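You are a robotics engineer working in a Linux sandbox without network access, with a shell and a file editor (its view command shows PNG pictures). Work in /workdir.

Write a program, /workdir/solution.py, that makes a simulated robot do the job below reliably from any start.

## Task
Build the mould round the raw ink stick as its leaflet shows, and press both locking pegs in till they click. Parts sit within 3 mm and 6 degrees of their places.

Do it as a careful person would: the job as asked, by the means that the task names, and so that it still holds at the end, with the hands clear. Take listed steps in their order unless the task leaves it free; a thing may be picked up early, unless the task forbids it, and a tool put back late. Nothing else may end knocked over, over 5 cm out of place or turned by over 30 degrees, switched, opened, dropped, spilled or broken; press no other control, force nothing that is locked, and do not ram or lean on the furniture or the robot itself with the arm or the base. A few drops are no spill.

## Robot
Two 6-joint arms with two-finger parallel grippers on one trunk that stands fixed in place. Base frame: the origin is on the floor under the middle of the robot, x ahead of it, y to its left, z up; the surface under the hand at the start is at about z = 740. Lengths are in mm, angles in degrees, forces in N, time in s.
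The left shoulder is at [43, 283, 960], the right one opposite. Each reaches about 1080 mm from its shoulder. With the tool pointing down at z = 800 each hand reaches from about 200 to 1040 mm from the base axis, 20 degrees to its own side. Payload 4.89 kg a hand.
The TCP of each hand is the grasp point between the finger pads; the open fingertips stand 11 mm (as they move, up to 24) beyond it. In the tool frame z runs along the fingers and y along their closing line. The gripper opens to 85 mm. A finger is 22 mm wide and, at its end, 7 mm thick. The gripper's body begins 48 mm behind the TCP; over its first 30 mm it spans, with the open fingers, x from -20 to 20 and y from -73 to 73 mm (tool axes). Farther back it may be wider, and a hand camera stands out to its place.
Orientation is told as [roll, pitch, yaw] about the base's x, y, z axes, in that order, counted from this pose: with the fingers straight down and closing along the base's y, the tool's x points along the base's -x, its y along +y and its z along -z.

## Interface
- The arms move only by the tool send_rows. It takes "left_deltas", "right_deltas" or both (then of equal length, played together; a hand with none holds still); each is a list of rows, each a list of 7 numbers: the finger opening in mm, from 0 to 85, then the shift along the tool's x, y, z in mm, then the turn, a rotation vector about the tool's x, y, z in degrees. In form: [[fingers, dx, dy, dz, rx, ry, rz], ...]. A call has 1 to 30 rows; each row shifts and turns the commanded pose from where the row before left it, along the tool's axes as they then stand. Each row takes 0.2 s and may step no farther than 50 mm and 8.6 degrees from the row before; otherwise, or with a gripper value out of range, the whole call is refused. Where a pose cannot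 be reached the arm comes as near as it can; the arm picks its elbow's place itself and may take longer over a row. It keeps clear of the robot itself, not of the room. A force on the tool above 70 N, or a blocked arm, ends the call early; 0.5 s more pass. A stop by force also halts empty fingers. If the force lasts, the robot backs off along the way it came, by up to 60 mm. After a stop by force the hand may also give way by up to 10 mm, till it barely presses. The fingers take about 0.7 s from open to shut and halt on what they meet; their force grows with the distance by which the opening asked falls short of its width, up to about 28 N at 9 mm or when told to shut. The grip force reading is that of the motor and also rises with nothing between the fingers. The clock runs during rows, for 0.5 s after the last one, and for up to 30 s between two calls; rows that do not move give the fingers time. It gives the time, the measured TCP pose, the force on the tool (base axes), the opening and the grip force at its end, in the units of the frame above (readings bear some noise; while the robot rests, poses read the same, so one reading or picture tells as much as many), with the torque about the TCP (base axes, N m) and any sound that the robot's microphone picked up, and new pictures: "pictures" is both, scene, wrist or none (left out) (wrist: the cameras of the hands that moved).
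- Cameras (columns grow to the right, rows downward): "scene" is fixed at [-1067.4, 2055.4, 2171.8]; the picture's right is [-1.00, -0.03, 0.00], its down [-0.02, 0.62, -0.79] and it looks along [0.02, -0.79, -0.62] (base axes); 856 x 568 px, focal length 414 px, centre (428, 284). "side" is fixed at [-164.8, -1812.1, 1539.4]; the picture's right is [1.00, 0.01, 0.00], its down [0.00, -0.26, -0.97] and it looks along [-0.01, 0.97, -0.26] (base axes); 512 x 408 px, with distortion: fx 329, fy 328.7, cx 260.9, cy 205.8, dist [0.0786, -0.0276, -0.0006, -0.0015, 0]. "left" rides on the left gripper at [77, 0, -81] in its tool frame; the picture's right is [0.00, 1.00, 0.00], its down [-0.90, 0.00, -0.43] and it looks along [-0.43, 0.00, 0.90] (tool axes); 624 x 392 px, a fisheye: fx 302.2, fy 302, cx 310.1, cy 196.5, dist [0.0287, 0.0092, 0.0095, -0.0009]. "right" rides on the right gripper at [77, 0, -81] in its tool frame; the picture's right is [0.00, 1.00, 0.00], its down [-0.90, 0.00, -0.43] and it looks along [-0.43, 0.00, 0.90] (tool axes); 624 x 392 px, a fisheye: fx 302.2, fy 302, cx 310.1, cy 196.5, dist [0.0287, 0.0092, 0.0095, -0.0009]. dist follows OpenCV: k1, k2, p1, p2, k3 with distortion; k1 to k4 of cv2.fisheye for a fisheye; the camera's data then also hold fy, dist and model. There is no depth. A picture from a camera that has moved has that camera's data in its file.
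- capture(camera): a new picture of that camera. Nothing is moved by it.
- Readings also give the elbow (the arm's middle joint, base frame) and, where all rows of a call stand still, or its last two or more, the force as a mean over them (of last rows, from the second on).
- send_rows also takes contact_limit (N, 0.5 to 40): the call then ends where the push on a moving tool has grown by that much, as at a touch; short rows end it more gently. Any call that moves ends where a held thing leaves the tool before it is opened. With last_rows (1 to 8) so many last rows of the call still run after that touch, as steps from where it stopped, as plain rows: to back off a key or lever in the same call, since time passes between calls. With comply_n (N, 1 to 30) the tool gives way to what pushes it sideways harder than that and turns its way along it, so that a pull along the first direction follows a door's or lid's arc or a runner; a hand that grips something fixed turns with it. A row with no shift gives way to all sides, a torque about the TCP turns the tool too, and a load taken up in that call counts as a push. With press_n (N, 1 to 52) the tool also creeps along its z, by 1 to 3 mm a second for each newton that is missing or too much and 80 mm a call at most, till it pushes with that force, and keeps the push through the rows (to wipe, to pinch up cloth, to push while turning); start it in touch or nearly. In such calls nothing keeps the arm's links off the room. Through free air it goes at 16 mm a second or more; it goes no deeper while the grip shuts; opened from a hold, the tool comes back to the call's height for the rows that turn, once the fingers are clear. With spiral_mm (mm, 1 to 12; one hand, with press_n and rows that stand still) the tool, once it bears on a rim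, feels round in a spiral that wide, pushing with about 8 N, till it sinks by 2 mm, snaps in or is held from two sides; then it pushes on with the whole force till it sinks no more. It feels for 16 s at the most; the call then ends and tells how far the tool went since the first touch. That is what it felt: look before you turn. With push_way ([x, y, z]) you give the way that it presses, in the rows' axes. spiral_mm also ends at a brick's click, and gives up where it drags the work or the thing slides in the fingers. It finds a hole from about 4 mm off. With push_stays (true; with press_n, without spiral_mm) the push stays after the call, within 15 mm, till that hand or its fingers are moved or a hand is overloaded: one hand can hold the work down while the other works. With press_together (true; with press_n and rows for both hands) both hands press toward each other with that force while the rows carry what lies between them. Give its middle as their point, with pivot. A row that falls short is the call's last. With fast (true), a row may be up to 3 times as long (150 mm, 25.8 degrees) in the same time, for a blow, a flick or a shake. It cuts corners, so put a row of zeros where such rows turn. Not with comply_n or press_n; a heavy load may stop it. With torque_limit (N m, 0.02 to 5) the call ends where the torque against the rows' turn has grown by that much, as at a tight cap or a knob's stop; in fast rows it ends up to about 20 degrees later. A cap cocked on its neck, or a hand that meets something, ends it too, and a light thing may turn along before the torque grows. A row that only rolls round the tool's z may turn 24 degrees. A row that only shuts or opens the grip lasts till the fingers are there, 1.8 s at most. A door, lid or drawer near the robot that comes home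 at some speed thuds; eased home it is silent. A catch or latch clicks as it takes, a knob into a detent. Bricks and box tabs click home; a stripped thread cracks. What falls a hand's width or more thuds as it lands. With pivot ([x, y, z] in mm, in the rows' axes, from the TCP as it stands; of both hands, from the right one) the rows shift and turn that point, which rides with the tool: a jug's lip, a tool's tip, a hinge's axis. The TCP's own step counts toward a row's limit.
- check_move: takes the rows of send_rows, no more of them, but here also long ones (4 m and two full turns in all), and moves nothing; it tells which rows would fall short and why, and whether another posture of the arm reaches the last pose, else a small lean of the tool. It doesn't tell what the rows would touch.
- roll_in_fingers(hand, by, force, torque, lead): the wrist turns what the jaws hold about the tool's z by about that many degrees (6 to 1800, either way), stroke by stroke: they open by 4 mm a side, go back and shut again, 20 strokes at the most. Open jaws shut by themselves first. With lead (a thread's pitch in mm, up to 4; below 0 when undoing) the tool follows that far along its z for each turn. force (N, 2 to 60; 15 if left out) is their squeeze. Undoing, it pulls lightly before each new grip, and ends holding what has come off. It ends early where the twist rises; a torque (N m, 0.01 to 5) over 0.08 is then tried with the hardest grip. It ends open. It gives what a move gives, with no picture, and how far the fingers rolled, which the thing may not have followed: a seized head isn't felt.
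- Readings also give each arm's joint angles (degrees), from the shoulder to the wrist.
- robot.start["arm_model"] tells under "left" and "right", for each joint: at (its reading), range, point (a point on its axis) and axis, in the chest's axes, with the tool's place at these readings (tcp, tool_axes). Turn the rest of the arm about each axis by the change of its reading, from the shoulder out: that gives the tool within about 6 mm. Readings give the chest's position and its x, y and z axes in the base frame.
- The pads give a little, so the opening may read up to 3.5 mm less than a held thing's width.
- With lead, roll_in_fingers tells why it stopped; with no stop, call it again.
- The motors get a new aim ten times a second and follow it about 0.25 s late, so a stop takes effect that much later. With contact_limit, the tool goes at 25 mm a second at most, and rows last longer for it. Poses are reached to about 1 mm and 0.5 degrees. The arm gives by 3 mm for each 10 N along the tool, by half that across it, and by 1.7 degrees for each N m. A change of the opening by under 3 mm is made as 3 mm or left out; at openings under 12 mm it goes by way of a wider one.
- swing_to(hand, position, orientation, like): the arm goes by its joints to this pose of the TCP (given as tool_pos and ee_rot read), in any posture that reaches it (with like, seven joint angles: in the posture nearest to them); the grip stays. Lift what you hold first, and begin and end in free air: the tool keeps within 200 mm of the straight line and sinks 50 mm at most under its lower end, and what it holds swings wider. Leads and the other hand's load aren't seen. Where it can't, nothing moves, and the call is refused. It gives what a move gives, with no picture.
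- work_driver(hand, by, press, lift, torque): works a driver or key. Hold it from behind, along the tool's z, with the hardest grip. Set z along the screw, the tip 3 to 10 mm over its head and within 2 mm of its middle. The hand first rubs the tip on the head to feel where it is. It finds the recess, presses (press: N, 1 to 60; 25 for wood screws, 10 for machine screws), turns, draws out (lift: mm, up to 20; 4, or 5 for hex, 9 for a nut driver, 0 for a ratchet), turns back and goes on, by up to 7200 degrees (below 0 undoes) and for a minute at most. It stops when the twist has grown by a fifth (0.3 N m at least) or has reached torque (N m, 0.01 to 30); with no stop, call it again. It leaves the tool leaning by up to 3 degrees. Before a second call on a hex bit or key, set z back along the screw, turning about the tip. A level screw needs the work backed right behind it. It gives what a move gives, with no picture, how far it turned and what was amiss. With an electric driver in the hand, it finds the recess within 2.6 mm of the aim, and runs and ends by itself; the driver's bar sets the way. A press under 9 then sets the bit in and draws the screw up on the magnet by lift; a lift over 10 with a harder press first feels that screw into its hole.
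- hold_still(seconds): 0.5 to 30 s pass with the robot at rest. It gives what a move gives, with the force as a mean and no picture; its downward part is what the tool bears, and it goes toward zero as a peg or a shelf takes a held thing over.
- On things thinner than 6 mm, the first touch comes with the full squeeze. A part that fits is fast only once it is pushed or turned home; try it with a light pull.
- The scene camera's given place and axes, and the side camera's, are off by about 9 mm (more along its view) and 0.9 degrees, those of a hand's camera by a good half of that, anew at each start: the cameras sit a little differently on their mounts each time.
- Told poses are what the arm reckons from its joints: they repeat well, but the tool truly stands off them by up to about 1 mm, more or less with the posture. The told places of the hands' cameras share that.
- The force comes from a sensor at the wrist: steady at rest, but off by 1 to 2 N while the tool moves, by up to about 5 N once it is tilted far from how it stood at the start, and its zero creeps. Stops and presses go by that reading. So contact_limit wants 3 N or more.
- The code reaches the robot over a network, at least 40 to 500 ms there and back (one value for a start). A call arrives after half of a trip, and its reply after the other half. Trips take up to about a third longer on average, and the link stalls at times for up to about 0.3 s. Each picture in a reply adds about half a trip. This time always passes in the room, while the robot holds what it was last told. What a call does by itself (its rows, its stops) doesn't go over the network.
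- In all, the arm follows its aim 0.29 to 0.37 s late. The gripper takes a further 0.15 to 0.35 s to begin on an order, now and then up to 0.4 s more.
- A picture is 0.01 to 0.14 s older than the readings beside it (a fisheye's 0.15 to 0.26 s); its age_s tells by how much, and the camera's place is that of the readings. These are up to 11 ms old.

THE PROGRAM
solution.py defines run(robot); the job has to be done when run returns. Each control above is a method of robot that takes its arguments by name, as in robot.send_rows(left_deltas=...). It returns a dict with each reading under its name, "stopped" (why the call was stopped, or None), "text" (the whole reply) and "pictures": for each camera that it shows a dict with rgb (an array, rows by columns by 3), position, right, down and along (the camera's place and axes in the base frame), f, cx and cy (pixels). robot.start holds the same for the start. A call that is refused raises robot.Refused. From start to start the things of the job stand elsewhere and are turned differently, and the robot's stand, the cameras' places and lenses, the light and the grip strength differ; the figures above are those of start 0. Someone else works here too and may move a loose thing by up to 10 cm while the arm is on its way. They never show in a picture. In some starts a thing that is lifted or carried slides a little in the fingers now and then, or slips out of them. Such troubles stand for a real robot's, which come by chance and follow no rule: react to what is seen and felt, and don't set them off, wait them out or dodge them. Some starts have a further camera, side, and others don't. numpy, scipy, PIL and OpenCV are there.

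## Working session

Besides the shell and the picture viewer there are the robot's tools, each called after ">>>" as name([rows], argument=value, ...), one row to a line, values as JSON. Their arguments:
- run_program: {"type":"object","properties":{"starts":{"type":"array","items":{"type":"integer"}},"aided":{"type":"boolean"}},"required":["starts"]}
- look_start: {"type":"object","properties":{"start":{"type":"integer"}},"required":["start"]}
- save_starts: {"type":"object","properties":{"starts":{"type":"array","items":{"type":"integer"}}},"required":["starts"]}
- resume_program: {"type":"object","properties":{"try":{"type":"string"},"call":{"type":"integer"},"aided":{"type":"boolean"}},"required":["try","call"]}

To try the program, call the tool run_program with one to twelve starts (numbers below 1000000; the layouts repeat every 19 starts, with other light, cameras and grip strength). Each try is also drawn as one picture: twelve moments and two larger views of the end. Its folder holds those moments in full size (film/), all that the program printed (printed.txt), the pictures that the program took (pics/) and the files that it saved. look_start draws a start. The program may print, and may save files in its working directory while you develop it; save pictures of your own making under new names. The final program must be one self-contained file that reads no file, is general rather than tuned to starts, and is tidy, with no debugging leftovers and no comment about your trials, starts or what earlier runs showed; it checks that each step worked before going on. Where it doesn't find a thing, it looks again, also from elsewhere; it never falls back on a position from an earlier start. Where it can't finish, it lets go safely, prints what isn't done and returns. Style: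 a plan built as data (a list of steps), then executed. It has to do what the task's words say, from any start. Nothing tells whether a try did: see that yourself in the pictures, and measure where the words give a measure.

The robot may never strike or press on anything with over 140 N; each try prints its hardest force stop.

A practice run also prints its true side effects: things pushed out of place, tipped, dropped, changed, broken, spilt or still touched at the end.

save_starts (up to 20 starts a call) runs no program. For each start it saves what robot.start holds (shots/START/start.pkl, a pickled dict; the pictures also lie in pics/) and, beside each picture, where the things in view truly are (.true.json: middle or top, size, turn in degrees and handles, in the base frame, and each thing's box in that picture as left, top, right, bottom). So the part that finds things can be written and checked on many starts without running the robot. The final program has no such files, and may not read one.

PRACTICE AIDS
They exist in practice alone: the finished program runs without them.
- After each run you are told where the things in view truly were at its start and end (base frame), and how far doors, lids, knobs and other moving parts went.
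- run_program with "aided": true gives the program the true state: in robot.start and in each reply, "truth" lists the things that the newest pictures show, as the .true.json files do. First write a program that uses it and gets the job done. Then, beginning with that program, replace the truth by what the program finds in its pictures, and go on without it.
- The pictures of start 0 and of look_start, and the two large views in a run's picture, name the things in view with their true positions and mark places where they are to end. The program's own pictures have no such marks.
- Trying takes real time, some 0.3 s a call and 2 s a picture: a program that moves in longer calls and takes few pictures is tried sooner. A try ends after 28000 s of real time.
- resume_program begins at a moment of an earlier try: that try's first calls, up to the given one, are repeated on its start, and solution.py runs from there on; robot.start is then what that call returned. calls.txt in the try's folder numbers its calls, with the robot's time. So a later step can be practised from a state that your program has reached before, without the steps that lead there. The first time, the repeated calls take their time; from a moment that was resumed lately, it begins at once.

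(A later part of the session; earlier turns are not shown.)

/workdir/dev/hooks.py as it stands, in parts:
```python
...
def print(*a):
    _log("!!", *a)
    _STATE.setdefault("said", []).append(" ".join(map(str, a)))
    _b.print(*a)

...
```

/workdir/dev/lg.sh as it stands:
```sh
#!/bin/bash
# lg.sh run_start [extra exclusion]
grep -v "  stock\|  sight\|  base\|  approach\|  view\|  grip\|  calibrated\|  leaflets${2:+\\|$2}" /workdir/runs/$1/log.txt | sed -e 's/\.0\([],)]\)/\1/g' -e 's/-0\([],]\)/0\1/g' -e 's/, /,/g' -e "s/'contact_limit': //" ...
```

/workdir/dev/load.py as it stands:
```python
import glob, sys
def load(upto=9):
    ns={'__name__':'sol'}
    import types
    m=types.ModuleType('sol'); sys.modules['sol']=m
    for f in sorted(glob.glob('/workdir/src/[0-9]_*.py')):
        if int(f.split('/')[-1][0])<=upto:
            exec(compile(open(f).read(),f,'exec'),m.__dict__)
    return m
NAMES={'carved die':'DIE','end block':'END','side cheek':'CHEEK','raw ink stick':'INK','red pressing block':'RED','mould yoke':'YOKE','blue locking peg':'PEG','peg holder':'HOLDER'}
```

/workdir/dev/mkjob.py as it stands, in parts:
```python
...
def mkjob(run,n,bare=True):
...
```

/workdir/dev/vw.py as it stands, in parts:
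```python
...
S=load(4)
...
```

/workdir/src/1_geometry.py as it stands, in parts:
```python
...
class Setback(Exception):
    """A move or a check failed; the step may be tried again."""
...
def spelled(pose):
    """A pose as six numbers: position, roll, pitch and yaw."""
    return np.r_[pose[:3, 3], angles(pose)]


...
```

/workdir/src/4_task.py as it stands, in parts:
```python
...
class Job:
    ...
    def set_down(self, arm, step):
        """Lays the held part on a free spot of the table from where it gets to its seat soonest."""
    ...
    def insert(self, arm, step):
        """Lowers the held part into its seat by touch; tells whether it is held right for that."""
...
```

>>> run_program(starts=[112,118,106,113,114,115])

```text
start 112: the program ran to its end; ended at 807 s after 291 calls; force stops 0; side effects: none; picture: runs/015_start112/film.png
truly, at the start (base frame, mm): carved die middle [932.0, 219.0, 746.0], turned -167.0 degrees; end block middle [662.0, 83.0, 754.0], turned 43.0 degrees; side cheek middle [870.0, -121.0, 754.0], turned 94.0 degrees; end block middle [593.0, 102.0, 754.0], turned 146.0 degrees; side cheek middle [820.0, -343.0, 754.0], turned 176.0 degrees; raw ink stick middle [674.0, 167.0, 746.0], turned 92.0 degrees; red pressing block middle [799.0, 141.0, 749.0], turned -121.0 degrees; mould yoke middle [645.0, -32.0, 746.0], turned -134.0 degrees; blue locking peg middle [856.0, -27.0, 749.0], turned -11.0 degrees; blue locking peg middle [812.0, -203.0, 749.0], turned -152.0 degrees; brass brush cap middle [720.0, 435.0, 761.0], turned -90.0 degrees; cork stopper middle [797.0, 437.0, 751.0], turned -90.0 degrees; pocket brush middle [639.0, 485.0, 752.0], turned 0.0 degrees; peg holder middle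 [667.0, -248.0, 756.0], turned -90.0 degrees; brush rest middle [640.0, 500.0, 746.0], turned -90.0 degrees; white mixing dish middle [720.0, 512.0, 749.0], turned -90.0 degrees
truly, at the end (base frame, mm): carved die middle [797.0, -50.0, 766.0], turned -90.0 degrees; end block middle [797.0, -102.0, 774.0], turned 1.0 degrees; side cheek middle [776.0, -50.0, 774.0], turned 90.0 degrees; end block middle [797.0, 4.0, 774.0], turned 0.0 degrees; side cheek middle [818.0, -50.0, 774.0], turned -90.0 degrees; raw ink stick middle [797.0, -50.0, 778.0], turned 90.0 degrees; red pressing block middle [798.0, -49.0, 793.0], turned -90.0 degrees; mould yoke middle [797.0, -50.0, 809.0], turned -90.0 degrees; blue locking peg middle [856.0, -27.0, 749.0], turned -11.0 degrees; blue locking peg middle [797.0, -133.0, 811.0], turned 162.0 degrees; pocket brush middle [639.0, 485.0, 752.0], turned 0.0 degrees; brush rest middle [640.0, 500.0, 746.0], turned -90.0 degrees; blue-bound cane middle [625.0, -755.0, 755.0], turned -179.0 degrees; brass brush cap middle [720.0, 435.0, 761.0], turned -90.0 degrees; white mixing dish middle [720.0, 512.0, 749.0], turned -90.0 degrees; white-bound cane middle [671.0, -755.0, 755.0], turned -179.0 degrees
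set the second end block: the end block slipped from the fingers
stick the second peg in: the fingers cannot get at the locking peg
stick the second peg in: the fingers cannot get at the locking peg
stick the second peg in: the fingers cannot get at the locking peg
Not done: stick the second peg in; press the second peg home; check the finished mould

start 118: the program ran to its end; ended at 748 s after 270 calls; force stops 0; side effects: none; picture: runs/015_start118/film.png
truly, at the start (base frame, mm): carved die middle [799.0, 251.0, 746.0], turned 121.0 degrees; end block middle [719.0, 329.0, 754.0], turned -174.0 degrees; side cheek middle [791.0, -134.0, 754.0], turned 110.0 degrees; end block middle [647.0, 263.0, 754.0], turned -116.0 degrees; side cheek middle [772.0, -235.0, 754.0], turned -177.0 degrees; raw ink stick middle [676.0, 399.0, 746.0], turned 122.0 degrees; red pressing block middle [724.0, 226.0, 749.0], turned -65.0 degrees; mould yoke middle [587.0, 130.0, 746.0], turned 44.0 degrees; blue locking peg middle [561.0, -6.0, 749.0], turned -139.0 degrees; blue locking peg middle [827.0, 41.0, 749.0], turned -169.0 degrees; peg holder middle [617.0, -148.0, 756.0], turned -90.0 degrees; brass brush cap middle [670.0, 535.0, 761.0], turned -90.0 degrees; cork stopper middle [747.0, 537.0, 751.0], turned -90.0 degrees; pocket brush middle [589.0, 585.0, 752.0], turned 0.0 degrees; brush rest middle [590.0, 600.0, 746.0], turned -90.0 degrees; white mixing dish middle [670.0, 612.0, 749.0], turned -90.0 degrees
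truly, at the end (base frame, mm): end block middle [747.0, -3.0, 774.0], turned -180.0 degrees; side cheek middle [768.0, 50.0, 774.0], turned -90.0 degrees; end block middle [747.0, 104.0, 774.0], turned -180.0 degrees; side cheek middle [726.0, 50.0, 774.0], turned 90.0 degrees; raw ink stick middle [748.0, 49.0, 778.0], turned -90.0 degrees; red pressing block middle [747.0, 51.0, 793.0], turned -90.0 degrees; mould yoke middle [747.0, 50.0, 809.0], turned 90.0 degrees; blue locking peg middle [747.0, -33.0, 811.0], turned -166.0 degrees; blue locking peg middle [747.0, 133.0, 811.0], turned 166.0 degrees; pocket brush middle [589.0, 585.0, 752.0], turned 0.0 degrees; brush rest middle [590.0, 600.0, 746.0], turned -90.0 degrees; blue-bound cane middle [575.0, -655.0, 755.0], turned -179.0 degrees; white-bound cane middle [621.0, -655.0, 755.0], turned -179.0 degrees; brass brush cap middle [670.0, 535.0, 761.0], turned -90.0 degrees; cane rest middle [642.0, -655.0, 746.0], turned -90.0 degrees; white mixing dish middle [670.0, 612.0, 749.0], turned -90.0 degrees

start 106: the program ran to its end; ended at 1129 s after 397 calls; force stops 0; side effects: none; picture: runs/015_start106/film.png
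truly, at the start (base frame, mm): carved die middle [576.0, 132.0, 746.0], turned -23.0 degrees; end block middle [622.0, -7.0, 754.0], turned 125.0 degrees; side cheek middle [591.0, -335.0, 754.0], turned -171.0 degrees; end block middle [671.0, 117.0, 754.0], turned -94.0 degrees; side cheek middle [806.0, -223.0, 754.0], turned -28.0 degrees; raw ink stick middle [502.0, -118.0, 746.0], turned -94.0 degrees; red pressing block middle [528.0, 36.0, 749.0], turned -87.0 degrees; mould yoke middle [572.0, -50.0, 746.0], turned -90.0 degrees; blue locking peg middle [841.0, -329.0, 749.0], turned -47.0 degrees; blue locking peg middle [627.0, -76.0, 749.0], turned 140.0 degrees; peg holder middle [567.0, -248.0, 756.0], turned -90.0 degrees; mould leaflet middle [885.0, 43.0, 873.0], turned -91.0 degrees; brass brush cap middle [620.0, 435.0, 761.0], turned -90.0 degrees
truly, at the end (base frame, mm): carved die middle [697.0, -50.0, 766.0], turned 90.0 degrees; end block middle [697.0, 3.0, 774.0], turned -180.0 degrees; side cheek middle [676.0, -50.0, 774.0], turned 90.0 degrees; end block middle [697.0, -103.0, 774.0], turned -90.0 degrees; side cheek middle [718.0, -50.0, 774.0], turned 90.0 degrees; raw ink stick middle [697.0, -51.0, 778.0], turned 90.0 degrees; red pressing block middle [697.0, -49.0, 793.0], turned -90.0 degrees; mould yoke middle [697.0, -50.0, 809.0], turned -90.0 degrees; blue locking peg middle [697.0, 33.0, 811.0], turned 169.0 degrees; blue locking peg middle [697.0, -133.0, 811.0], turned -145.0 degrees; pocket brush middle [539.0, 485.0, 752.0], turned 0.0 degrees; brush rest middle [540.0, 500.0, 746.0], turned -90.0 degrees; white mixing dish middle [620.0, 512.0, 749.0], turned -90.0 degrees; blue-bound cane middle [525.0, -755.0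, 755.0], turned -179.0 degrees; white-bound cane middle [571.0, -755.0, 755.0], turned -179.0 degrees; teal water pot middle [697.0, 515.0, 761.0], turned -90.0 degrees
lay the carved die on its pins: the carved die does not lie as it did
set the first end block: the end block slipped from the fingers
set the first end block: the left arm fell short
put in the ink stick: the ink stick slipped from the fingers
stick the first peg in: the locking peg slipped from the fingers
stick the first peg in: the right arm fell short
stick the first peg in: the locking peg slipped from the fingers

start 113: the program ran to its end; ended at 772 s after 293 calls; force stops 0; side effects: none; picture: runs/015_start113/film.png
truly, at the start (base frame, mm): carved die middle [622.0, 20.0, 746.0], turned 83.0 degrees; end block middle [780.0, 284.0, 754.0], turned 101.0 degrees; side cheek middle [798.0, -272.0, 754.0], turned -99.0 degrees; end block middle [771.0, 115.0, 754.0], turned 11.0 degrees; side cheek middle [651.0, -224.0, 754.0], turned 61.0 degrees; raw ink stick middle [603.0, 392.0, 746.0], turned 74.0 degrees; red pressing block middle [639.0, 293.0, 749.0], turned 18.0 degrees; mould yoke middle [554.0, 37.0, 746.0], turned 83.0 degrees; blue locking peg middle [485.0, -111.0, 750.0], turned -174.0 degrees; blue locking peg middle [715.0, -114.0, 749.0], turned 95.0 degrees; peg holder middle [567.0, -148.0, 756.0], turned -90.0 degrees; black-bound cane middle [663.0, -655.0, 755.0], turned -179.0 degrees; red-bound cane middle [617.0, -655.0, 755.0], turned -179.0 degrees; white-bound cane middle [571.0, -655.0, 755.0], turned -179.0 degrees; cane rest middle [592.0, -655.0, 746.0], turned -90.0 degrees; blue-bound cane middle [525.0, -655.0, 755.0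], turned -179.0 degrees
truly, at the end (base frame, mm): carved die middle [697.0, 51.0, 766.0], turned 90.0 degrees; end block middle [697.0, 103.0, 774.0], turned 90.0 degrees; side cheek middle [677.0, 51.0, 774.0], turned -90.0 degrees; end block middle [697.0, -3.0, 774.0], turned 90.0 degrees; side cheek middle [718.0, 50.0, 774.0], turned -90.0 degrees; red pressing block middle [697.0, 50.0, 793.0], turned -90.0 degrees; mould yoke middle [697.0, 50.0, 809.0], turned 90.0 degrees; blue locking peg middle [697.0, -33.0, 811.0], turned 163.0 degrees; blue locking peg middle [697.0, 133.0, 811.0], turned -170.0 degrees; pocket brush middle [539.0, 585.0, 752.0], turned 0.0 degrees; brush rest middle [540.0, 600.0, 746.0], turned -90.0 degrees; blue-bound cane middle [525.0, -655.0, 755.0], turned -179.0 degrees; brass brush cap middle [620.0, 535.0, 761.0], turned -90.0 degrees; white-bound cane middle [571.0, -655.0, 755.0], turned -179.0 degrees; white mixing dish middle [620.0, 612.0, 749.0], turned -90.0 degrees; cane rest middle [592.0, -655.0, 746.0], turned -90.0 degrees
set the second side cheek: the side cheek slipped from the fingers

start 114: the program ran to its end; ended at 1051 s after 343 calls; force stops 0; side effects: none; picture: runs/015_start114/film.png
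truly, at the start (base frame, mm): carved die middle [740.0, 258.0, 746.0], turned -124.0 degrees; end block middle [722.0, 367.0, 754.0], turned -42.0 degrees; side cheek middle [720.0, -196.0, 754.0], turned -178.0 degrees; end block middle [825.0, -39.0, 754.0], turned -19.0 degrees; side cheek middle [762.0, -116.0, 754.0], turned 157.0 degrees; raw ink stick middle [569.0, 162.0, 746.0], turned 92.0 degrees; red pressing block middle [596.0, 257.0, 749.0], turned -31.0 degrees; mould yoke middle [663.0, 83.0, 746.0], turned 105.0 degrees; blue locking peg middle [593.0, -236.0, 749.0], turned -179.0 degrees; blue locking peg middle [554.0, -26.0, 749.0], turned 117.0 degrees; peg holder middle [617.0, -148.0, 756.0], turned -90.0 degrees; brass brush cap middle [670.0, 535.0, 761.0], turned -90.0 degrees; cork stopper middle [747.0, 537.0, 751.0], turned -90.0 degrees; mould leaflet middle [954.0, 65.0, 873.0], turned -89.0 degrees; red-bound cane middle [667.0, -655.0, 755.0], turned -179.0 degrees; black-bound cane middle [713.0, -655.0, 755.0], turned -179.0 degrees
truly, at the end (base frame, mm): carved die middle [747.0, 50.0, 766.0], turned -90.0 degrees; end block middle [747.0, -3.0, 774.0], turned 90.0 degrees; side cheek middle [768.0, 50.0, 774.0], turned -90.0 degrees; end block middle [747.0, 103.0, 774.0], turned 90.0 degrees; side cheek middle [727.0, 50.0, 774.0], turned 90.0 degrees; raw ink stick middle [749.0, 50.0, 778.0], turned 90.0 degrees; red pressing block middle [596.0, 257.0, 749.0], turned -31.0 degrees; mould yoke middle [663.0, 83.0, 746.0], turned 105.0 degrees; blue locking peg middle [593.0, -236.0, 749.0], turned -179.0 degrees; blue locking peg middle [554.0, -26.0, 749.0], turned 117.0 degrees; pocket brush middle [589.0,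 585.0, 752.0], turned 0.0 degrees; blue-bound cane middle [575.0, -655.0, 755.0], turned -179.0 degrees; brush rest middle [590.0, 600.0, 746.0], turned -90.0 degrees; white-bound cane middle [621.0, -655.0, 755.0], turned -179.0 degrees; brass brush cap middle [670.0, 535.0, 761.0], turned -90.0 degrees; cane rest middle [642.0, -655.0, 746.0], turned -90.0 degrees
put in the ink stick: the ink stick did not stay in its seat
put in the ink stick: the fingers missed the ink stick
put in the ink stick: the fingers cannot get at the ink stick
put in the ink stick: the ink stick does not lie as it did
put in the ink stick: the fingers missed the ink stick
put in the ink stick: the fingers cannot get at the ink stick
put in the ink stick: the fingers missed the ink stick
put in the ink stick: the fingers missed the ink stick
put in the ink stick: the fingers missed the ink stick
put in the ink stick: the fingers missed the ink stick
Not done: put in the ink stick; put in the pressing block; lay the yoke on the posts; stick the first peg in; press the first peg home; stick the second peg in; press the second peg home; check the finished mould

start 115: the program ran to its end; ended at 765 s after 279 calls; force stops 0; side effects: none; picture: runs/015_start115/film.png
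truly, at the start (base frame, mm): carved die middle [616.0, 249.0, 746.0], turned -67.0 degrees; end block middle [601.0, 29.0, 754.0], turned -156.0 degrees; side cheek middle [550.0, -144.0, 754.0], turned 175.0 degrees; end block middle [506.0, 218.0, 754.0], turned -63.0 degrees; side cheek middle [717.0, -295.0, 754.0], turned 2.0 degrees; raw ink stick middle [764.0, -11.0, 746.0], turned 104.0 degrees; red pressing block middle [545.0, -33.0, 749.0], turned 15.0 degrees; mould yoke middle [492.0, -276.0, 746.0], turned 85.0 degrees; blue locking peg middle [519.0, 130.0, 749.0], turned 139.0 degrees; blue locking peg middle [615.0, -362.0, 749.0], turned 82.0 degrees; peg holder middle [567.0, -298.0, 756.0], turned -90.0 degrees; brass brush cap middle [620.0, 385.0, 761.0], turned -90.0 degrees; pocket brush middle [539.0, 435.0, 752.0], turned 0.0 degrees; cork stopper middle [697.0, 387.0, 751.0], turned -90.0 degrees; mould leaflet middle [903.0, -100.0, 873.0], turned -90.0 degrees; brush rest middle [540.0, 450.0, 746.0], turned -90.0 degrees
truly, at the end (base frame, mm): carved die middle [697.0, -100.0, 766.0], turned -90.0 degrees; end block middle [697.0, -153.0, 774.0], turned 0.0 degrees; side cheek middle [718.0, -100.0, 774.0], turned 90.0 degrees; end block middle [697.0, -47.0, 774.0], turned -180.0 degrees; side cheek middle [677.0, -100.0, 774.0], turned 90.0 degrees; red pressing block middle [697.0, -99.0, 793.0], turned -90.0 degrees; mould yoke middle [697.0, -100.0, 809.0], turned 90.0 degrees; blue locking peg middle [697.0, -183.0, 811.0], turned 170.0 degrees; blue locking peg middle [697.0, -17.0, 811.0], turned -179.0 degrees; pocket brush middle [539.0, 435.0, 752.0], turned 0.0 degrees; brush rest middle [540.0, 450.0, 746.0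], turned -90.0 degrees; white mixing dish middle [620.0, 462.0, 749.0], turned -90.0 degrees; brass brush cap middle [620.0, 385.0, 761.0], turned -90.0 degrees; peg holder middle [567.0, -298.0, 756.0], turned -90.0 degrees; paint block middle [662.0, 630.0, 753.0], turned -90.0 degrees; blue-bound cane middle [525.0, -805.0, 755.0], turned -179.0 degrees
lay the carved die on its pins: the carved die slipped from the fingers
```

```bash
cd /workdir; for r in 106 112 113 115; do echo == $r; grep -v "  stock\|  base\|  calibrated\|  leaflets\|  held\|measure take\|  reviewed\|  grip" runs/015_start$r/log.txt | sed -e 's/\.0\([],)]\)/\1/g' -e 's/, /,/g' | cut -c1-200 | grep -B4 -A9 "slipped" | grep -v "open 8[45]"; done
```

```text
== 106
  view33 t=246.4 left [621.3,-6.4,801.9,-0.1,-0,-145.3] open 24.0
  hyp ['0.93 [0.1,0.1,-28,0,0,-180]','0.81 [0.8,0.1,-29,0.1,0,-180]','0.68 [0.7,0.1,-28.8,0.1,0.6,-180]']
  taken end block:1.00@[0.1,0.1,-28,0,0,-180]
> line_up [left,set the first end block,[0,0]]
!! set the first end block: the end block slipped from the fingers
> recover [set the first end block]
> hunt [end block:1.00@[659.5,-54.2,812.9,0.2,-0.1,62.7]]
  located end block:0.82@[601.7,-9.6,758.3,-0.7,-54.4,-59.4] in [view34,view35,view36,view37,view38] (7s) TRUE []
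> note [end block:0.82@[601.7,-9.6,758.3,-0.7,-54.4,-59.4]]
--
  view75 t=609.7 right [501.1,-120.4,789.8,0.2,-0.1,-93.5] open 21.6
  hyp ['0.95 [-0.9,-0.7,-23.9,-0,0,-180]','0.85 [-0.9,-0.7,-24,-0,0.1,-180]','0.72 [-0.7,-0.7,-24.5,-0,0.8,-180]']
  taken ink stick:1.00@[-0.9,-0.7,-23.9,-0,0,-180]
> line_up [right,put in the ink stick,[0,0]]
!! put in the ink stick: the ink stick slipped from the fingers
> recover [put in the ink stick]
> hunt [ink stick:1.00@[690.7,-52.7,819.9,0.2,-0.1,89.9]]
  located ink stick:0.91@[619.7,-81.9,746.8,179,-0.1,120.2] in [view76,view77,view78,view79,view80] (4s) TRUE []
> note [ink stick:0.91@[619.7,-81.9,746.8,179,-0.1,120.2]]
--
  hyp ['0.94 [-11.7,-0.9,-22.5,-0,0,-180]','0.66 [-12.6,-1,-21.2,-0,0,-179.9]','0.61 [-11.5,-1,-22.9,0,3.1,-179.9]']
  taken locking peg:1.00@[-11.7,-0.9,-22.5,-0,0,-180]
> line_up [right,stick the first peg in,[0,0]]
> set_down [right,stick the first peg in]
!! stick the first peg in: the locking peg slipped from the fingers
> recover [stick the first peg in]
> hunt [locking peg:1.00@[588.4,-115.5,789.8,-0,0,154.4]]
!! stick the first peg in: the right arm fell short
> recover [stick the first peg in]
> hunt [locking peg:1.00@[603.8,-121,883.9,-0.1,8,-159.1]]
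--
> take [right,locking peg:0.95@[591.5,-119,749.4,-0,-0,138.8],grasp(w19.0 m1 c16 [-12,0,22,0,-0,180])]
  view108 t=876.9 right [600.3,-126.8,801.6,0.4,-0,-41.1] open 28.5
  send t=882.4 {'contact_limit': 7} -> None [] at [601.2,-126.8,771.6,0.4,-0,-41.1] aimz 771.5 F [-0.4,0,0.8] open 28.5
!! stick the first peg in: the locking peg slipped from the fingers
> recover [stick the first peg in]
> hunt [locking peg:1.00@[592.1,-118.6,769.6,-0,-0.3,138.9]]
  located locking peg:0.85@[579.1,-133.1,750.2,178.4,-0.5,147] in [view109,view110,view111,view112,view113] (2s) TRUE []
> note [locking peg:0.85@[579.1,-133.1,750.2,178.4,-0.5,147]]
== 112
  view34 t=258.3 left [593.8,102.7,801.8,0.1,-0.2,-33.5] open 23.9
  hyp ['0.93 [0.4,0.4,-28.5,0,-0,89.9]','0.83 [0.8,0.5,-28.9,0,-0.1,89.9]','0.70 [1,0.5,-29.2,1,-0.1,89.9]']
  taken end block:1.00@[0.4,0.4,-28.5,0,-0,89.9]
> line_up [left,set the second end block,[0,0]]
!! set the second end block: the end block slipped from the fingers
> recover [set the second end block]
> hunt [end block:1.00@[671.3,66,794.7,0.1,0.1,35.2]]
  located end block:0.92@[640.9,108.2,752.6,89.9,0.2,-42.6] in [view35,view36,view37,view38,view39] (8s) TRUE []
> note [end block:0.92@[640.9,108.2,752.6,89.9,0.2,-42.6]]
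== 113
  view51 t=369.6 right [800.6,-272.8,799.8,-0.1,0.1,-99.3] open 16.1
  hyp ['0.95 [-0.3,0.9,-26,0,0.1,179.9]','0.83 [-0.4,0.9,-25.8,0,0.1,179.9]','0.70 [-0.4,0.9,-25.7,0,0,179.9]']
  taken side cheek:1.00@[-0.3,0.9,-26,0,0.1,179.9]
> line_up [right,set the second side cheek,[0,0]]
!! set the second side cheek: the side cheek slipped from the fingers
> recover [set the second side cheek]
> hunt [side cheek:1.00@[763.2,-174.5,793.5,-0.2,0.3,83.5]]
  located side cheek:0.96@[773.9,-226.4,754.5,-179.6,0,-97.2] in [view52,view53,view54,view55,view56] (6s) TRUE []
> note [side cheek:0.96@[773.9,-226.4,754.5,-179.6,0,-97.2]]
== 115
> take [left,carved die:0.91@[616.2,248.8,746.1,0,0,113.2],grasp(w24.0 m0 c0 [0,0,20.8,0,-0,180])]
  view19 t=145.3 left [616.2,249.3,797.9,0.1,0.1,-66.9] open 33.2
  send t=150.9 {'contact_limit': 7} -> None [] at [616.4,248.6,768.1,0,0.1,-66.9] aimz 767.0 F [0,-0.3,0.7] open 33.2
!! lay the carved die on its pins: the carved die slipped from the fingers
> recover [lay the carved die on its pins]
> hunt [carved die:1.00@[616.1,249,766.2,-0.1,-0,113.2]]
  located carved die:0.98@[616.3,248.1,746.3,0.6,-0,-66.9] in [view20,view21,view22,view23,view24] (2s) TRUE []
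> note [carved die:0.98@[616.3,248.1,746.3,0.6,-0,-66.9]]
```

```bash
cd /workdir && grep -v "  stock\|  base" runs/015_start106/log.txt | sed -e 's/\.0\([],)]\)/\1/g' -e 's/, /,/g' | cut -c1-200 | grep -B9 -A4 "fell short"; grep -v "  stock\|  base" runs/014_start1/log.txt | sed -e 's/\.0\([],)]\)/\1/g' -e 's/, /,/g' | cut -c1-200 | grep -B6 -A4 "fell short"; head -c 600 runs/015_start106/calls.txt
```

```text
  grip 0.0 -> 24.0 force 32.1
  view40 t=307.9 left [590.3,7.9,797.4,0.7,54.2,120.9] open 24.0
  hyp ['0.62 [3,-0.2,-28.1,0,0,-180]','0.86 [4.4,-0.1,-30.5,0.1,0,-179.9]','0.73 [4.4,-0.1,-30.5,0.1,0.1,-179.9]']
  held end block:1.00@[4.4,-0.1,-30.5,0.1,0,-179.9]
  taken end block:1.00@[4.4,-0.1,-30.5,0.1,0,-179.9]
> line_up [left,set the first end block,[0,0]]
  view41 t=313.7 left [697.7,-106.8,841.5,0,0.2,90.2] open 24.0
  hyp ['0.80 [4.6,0.2,-30.5,0.1,0,-179.9]','0.69 [5.6,0.2,-31.7,0.2,0,-179.8]','0.56 [5.9,0.2,-32,0.2,-0.6,-179.8]']
  held end block:1.00@[4.6,0.2,-30.5,0.1,0,-179.9]
!! set the first end block: the left arm fell short
> recover [set the first end block]
> set_down [left,set the first end block]
  view42 t=342.6 left [512.1,-26.3,820.2,0,0,-119.9] open 24.0
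  hyp ['0.95 [4.1,-0.4,-30.6,0.2,0,-179.8]','0.81 [4.5,-0.5,-31.5,0.2,0,-179.7]','0.68 [4.6,-0.5,-31.6,0.2,-0.3,-179.7]']
--
  hyp ['0.94 [-11.7,-0.9,-22.5,-0,0,-180]','0.66 [-12.6,-1,-21.2,-0,0,-179.9]','0.61 [-11.5,-1,-22.9,0,3.1,-179.9]']
  held locking peg:1.00@[-11.7,-0.9,-22.5,-0,0,-180]
  taken locking peg:1.00@[-11.7,-0.9,-22.5,-0,0,-180]
> line_up [right,stick the first peg in,[0,0]]
> set_down [right,stick the first peg in]
!! stick the first peg in: the locking peg slipped from the fingers
> recover [stick the first peg in]
  grip 8.0 -> 8.1 force 0.0
> hunt [locking peg:1.00@[588.4,-115.5,789.8,-0,0,154.4]]
!! stick the first peg in: the right arm fell short
> recover [stick the first peg in]
> hunt [locking peg:1.00@[603.8,-121,883.9,-0.1,8,-159.1]]
  view102 t=841.9 right [623.8,-121.2,915.3,0.1,20.1,-0.3] open 84.9
  view103 t=848.1 right [624.6,-177.6,883.1,-0.2,-14.9,110.1] open 84.9
> take [left,locking peg:1.00@[578.1,144.8,749.5,0,-0,29.6],grasp(w19 m0 c0 [-24.5,0,17,0,45,180])]
  view43 t=416.4 left [557.1,132.6,796.5,-0.2,45,-150.6] open 28.1
  measure take locking peg:0.94@[578.2,144.8,749.5,0,-0,29.9] from [578.1,144.8,749.5,0,-0,29.6]
  send t=421.8 {'contact_limit': 7} -> None [] at [557,133,766,-0.2,45,-150.1] aimz 766.4 F [-0.7,2.3,-0.3] open 28.1
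  grip 0.0 -> 18.9 force 24.8
  taken locking peg:1.00@[-5.5,-0,-28.8,0,45,-180]
!! setback the left arm fell short
> recover [stick the first peg in]
> set_down [left,stick the first peg in]
  view44 t=448.3 left [515.9,60,800.9,-0.3,44.6,179.9] open 18.9
  hyp ['0.97 [-5.3,-0.2,-28.7,0,45,-180]','0.73 [-5.8,-0.3,-28,0,45,-179.9]','0.61 [-5.8,-0.3,-28,0,44.1,-179.9]']
1 3.9 s send_rows
2 7.1 s send_rows
3 7.2 s capture
4 11.2 s send_rows
5 11.3 s capture
6 16.7 s send_rows
7 21.2 s send_rows
8 21.3 s capture
9 25.3 s send_rows
10 25.5 s capture
11 34.8 s send_rows
12 34.9 s capture
13 40.4 s send_rows
14 40.6 s capture
15 48.0 s send_rows
16 49.1 s send_rows
17 49.2 s capture
18 54.8 s send_rows
19 54.9 s capture
20 58.9 s send_rows
21 59.0 s capture
22 63.6 s send_rows
23 63.7 s capture
24 69.6 s send_rows
25 69.8 s capture
26 83.0 s send_rows
27 88.7 s send_rows
28 88.9 s capture
29 94.4 s send_rows
30 94.6 s capture
31 101.9 s send_rows
32 103.0 s send_r
```

```bash
cd /workdir && dev/lg.sh 015_start114 "  held\|measure take" | cut -c1-230 | awk '/fit \[put in the ink/{f=1} f' | head -42; grep "leaflets" runs/015_start112/log.txt;  dev/lg.sh 015_start112 "  held\|measure take\|  reed" | cut -c1-230 | awk '/fit \[stick the second/{f=1} f' | head -12
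```

```text
> fit [put in the ink stick]
> take [right,ink stick:1.00@[570.3,161.1,745.9,0,0,92.2],grasp(w22.0 m0 c0 [0,0,23.4,0,0,180])]
  send t=511.3 {7} -> None [] at [570.5,160.8,769.7,0.1,-0.1,-87.6] aimz 769.1 F [0.2,0.4,0.6] open 31.2
  hyp ['1.00 [-0.2,0.7,-24,0,0,-180]','0.88 [-0.1,0.7,-24.2,0,0.1,-179.9]','0.75 [0.3,0.7,-24.9,0,1.1,-179.9]']
  taken ink stick:1.00@[-0.2,0.7,-24,0,0,-180]
> line_up [right,put in the ink stick,[0,0]]
  hyp ['0.93 [-0.1,0.8,-24.1,0,0,-179.9]','0.81 [0.1,0.7,-24.5,0,0,-179.9]','0.68 [0.1,0.7,-24.6,0,0.3,-179.9]']
  hyp ['0.73 [-0.2,0.9,-24.1,0,0,-180]','0.63 [-0.4,1,-23.8,0,0,-180]','0.44 [-0.2,1.1,-22,0,6.6,-179.9]']
  send t=529.6 {10} -> None [] at [748.3,48.5,812.3,-0.1,0,-90] aimz 812.3 F [0,0.3,0.5] open 21.4
  measure fit ink stick:0.44@[747.8,48.1,777.7,-0.1,-0.6,86.9] from [748.5,48.8,777.6,-0.1,-0.1,89.8]
> re [[70,71,72,73,74]]
  reed end block:0.80@[749.5,-3.4,773.8,-2.7,0.1,89.4] from [748.6,-4.3,773.6,-0.1,-0.1,89.9]
  reed end block:0.83@[749.4,101.5,774.2,-2.9,-0.8,90.3] from [748.7,101.7,773.8,-0.1,-0.1,89.9]
  reed side cheek:0.94@[769.6,49,774,0.2,0,89.7] from [769.5,48.7,773.7,-0.1,-0.1,89.9]
  reed side cheek:0.91@[728.3,49.1,773.9,-0.1,0,89.9] from [727.7,48.8,773.7,-0.1,-0.1,89.9]
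  reed ink stick:0.73@[749.4,49.6,777.1,-9.1,0.1,90.2] from [748.6,48.7,777.7,-0.1,-0.1,89.9]
  located ink stick:0.64@[747.8,48.9,785.3,-174.2,0.3,-90] in [70,71,72,73,74] (5s) TRUE []
!! put in the ink stick: the ink stick did not stay in its seat
> recover [put in the ink stick]
> hunt [ink stick:1.00@[731.6,80.3,883.1,0,-15.1,-110.2]]
  located ink stick:0.43@[746.9,47.7,784.6,32.2,-0.1,89.8] in [75,76,77,78,79] (4s) TRUE []
> note [ink stick:0.43@[746.9,47.7,784.6,32.2,-0.1,89.8]]
> re [[75,76,77,78,79]]
  reed end block:0.84@[749.6,-3.6,773.8,-3,-0.1,89.4] from [748.6,-4.3,773.6,-0.1,-0.1,89.9]
  reed end block:0.79@[749,101.4,774.2,-2.3,-0.5,90.4] from [748.7,101.7,773.8,-0.1,-0.1,89.9]
  reed side cheek:0.60@[769.3,48.9,774.1,0.3,-0.1,89.7] from [769.5,48.7,773.7,-0.1,-0.1,89.9]
  reed side cheek:0.87@[728.1,49,774.1,-0.2,0,89.9] from [727.7,48.8,773.7,-0.1,-0.1,89.9]
> fit [put in the ink stick]
> take [right,ink stick:0.43@[746.9,47.7,784.6,32.2,-0.1,89.8],grasp(w77.0 m1 c26 [0,9.8,14,0,-25,-90])]
  send t=618.4 {7} -> None [] at [748.7,48,801.7,-0.1,7.2,-0.3] aimz 801.7 F [0.5,0.8,0.8] open 85.0
!! put in the ink stick: the fingers missed the ink stick
> recover [put in the ink stick]
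> hunt [ink stick:0.43@[746.9,47.7,784.6,32.2,-0.1,89.8]]
  located ink stick:0.17@[747.7,45.9,779.3,-4.1,-3.6,94.2] in [81,82,83,84,85] (3s) TRUE []
> re [[81,82,83,84,85]]
  reed end block:0.74@[749.8,-4.5,773.7,-4,0.2,90.2] from [748.6,-4.3,773.6,-0.1,-0.1,89.9]
  reed end block:0.73@[749.4,101.4,774.2,-4,0.1,89.3] from [748.7,101.7,773.8,-0.1,-0.1,89.9]
  reed side cheek:0.95@[769.4,49,774,0.4,-0.1,89.7] from [769.5,48.7,773.7,-0.1,-0.1,89.9]
  reed side cheek:0.92@[727.6,49.3,773.9,0,-0.1,89.9] from [727.7,48.8,773.7,-0.1,-0.1,89.9]
> fit [put in the ink stick]
!! put in the ink stick: the fingers cannot get at the ink stick
> recover [put in the ink stick]
  leaflets [leaflet:0.53@[940.0, 836.0, 740.0, 0.0, -0.0, 88.0]]
  leaflets [leaflet:0.52@[920.0, 832.0, 740.0, 0.0, -0.0, 90.0]]
> fit [stick the second peg in]
!! stick the second peg in: the fingers cannot get at the locking peg
> recover [stick the second peg in]
> hunt [locking peg:0.96@[855.2,-28.1,749.5,0,0,-100.9]]
  located locking peg:0.72@[855.2,-28,750.2,176.4,-2.4,-99.4] in [91,92,93,94] (1s) TRUE []
> note [locking peg:0.72@[855.2,-28,750.2,176.4,-2.4,-99.4]]
> re [[91,92,93,94]]
  reed side cheek:0.73@[817,-51.3,774.6,1.3,0.1,89.8] from [817,-51.2,773.9,0,-0.1,89.9]
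  reed side cheek:0.64@[775.3,-51.3,774.4,-0.4,-0.1,89.9] from [775.2,-51.1,773.9,0,-0.1,89.9]
  reed yoke:0.86@[796.3,-51.3,809,-0.1,0,89.6] from [796.1,-51.2,808.9,0,-0.1,89.9]
  reed locking peg:0.96@[795.7,-134.2,811.5,3.2,89.9,97.1] from [795.9,-134.2,810.8,12.9,89.9,102.8]
> fit [stick the second peg in]
```

```bash
cd /workdir && grep -n "  view\(99\|10[0-2]\) " runs/015_start106/log.txt; grep -n "take \[right, locking" runs/015_start106/log.txt | head -2; awk '$2>800 && $2<845' runs/015_start106/calls.txt | tr '\n' ';'; python3 - <<'E'
import sys; sys.path.insert(0,'/workdir/dev')
from mkjob import *
import itertools
job,arm,v=mkjob('015_start106',101)
print(arm.aim, S.spelled(arm.held.pose), np.array(job.arms[1].robot.start['arm_model']['right']['range']))
step=next(s for s in S.PLAN if s.kind is S.PEG)
def fol(w,step=0): print(np.array(w).round(0)); raise S.Setback('x')
arm.follow=fol
try: job.set_down(arm,step)
except S.Setback: pass
E
python3 dev/vw.py 015_start112 raw 0 1 2 3
```

```text
356:  view99 t=791.7 right [605.7, -127.3, 884.9, -0.2, 0.1, -55.2] open 85.2
359:  view100 t=796.4 right [605.7, -127.6, 801.7, 0.0, 0.0, -55.7] open 28.5
363:  view101 t=806.4 right [605.5, -127.9, 792.0, 0.0, 0.0, -55.2] open 18.9
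376:  view102 t=841.9 right [623.8, -121.2, 915.3, 0.1, 20.1, -0.3] open 84.9
358:> take [right, locking peg:0.95@[599.0, -117.6, 749.4, -0.0, -0.0, 124.2], grasp(w19.0 m1 c16 [-12.0, 0.0, 22.0, 0.0, -0.0, 180.0])]
390:> take [right, locking peg:0.95@[591.5, -119.0, 749.4, -0.0, -0.0, 138.8], grasp(w19.0 m1 c16 [-12.0, 0.0, 22.0, 0.0, -0.0, 180.0])]
287 801.9 s send_rows;288 804.0 s send_rows;289 806.4 s send_rows;290 806.6 s capture;291 809.8 s send_rows;292 811.7 s send_rows;293 814.4 s send_rows;294 829.9 s send_rows;295 830.9 s send_rows;296 841.9 s send_rows;297 842.0 s capture;[ 605.5 -127.9  792.     0.     0.   -55.2] [-11.81453049   0.         -22.57848126   0.          -0.
 180.        ] [[-170.  170.]
 [ -95.  112.]
 [   0.    0.]
 [   2.  164.]
 [ -66.  273.]
 [-170.  170.]
 [-175.  175.]]
[[ 606. -128.  802.    0.    0.  -55.]
 [ 606. -128.  812.    0.    0.  -55.]
 [ 606. -128.  812.    0.    0.  -55.]
 [ 598. -125.  813.    0.    0.  -62.]
 [ 590. -122.  813.    0.    0.  -70.]
 [ 582. -119.  813.    0.    0.  -77.]
 [ 574. -116.  812.    0.    0.  -84.]
 [ 566. -113.  814.    0.    0.  -91.]
 [ 558. -109.  814.    0.    0.  -98.]
 [ 550. -106.  814.    0.    0. -106.]
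 [ 542. -103.  813.    0.    0. -113.]
 [ 534. -100.  813.    0.   -0. -120.]
 [ 534. -100.  813.    0.   -0. -120.]
 [ 534. -100.  813.    0.   -0. -120.]
 [ 534. -100.  807.    0.   -0. -120.]]
```

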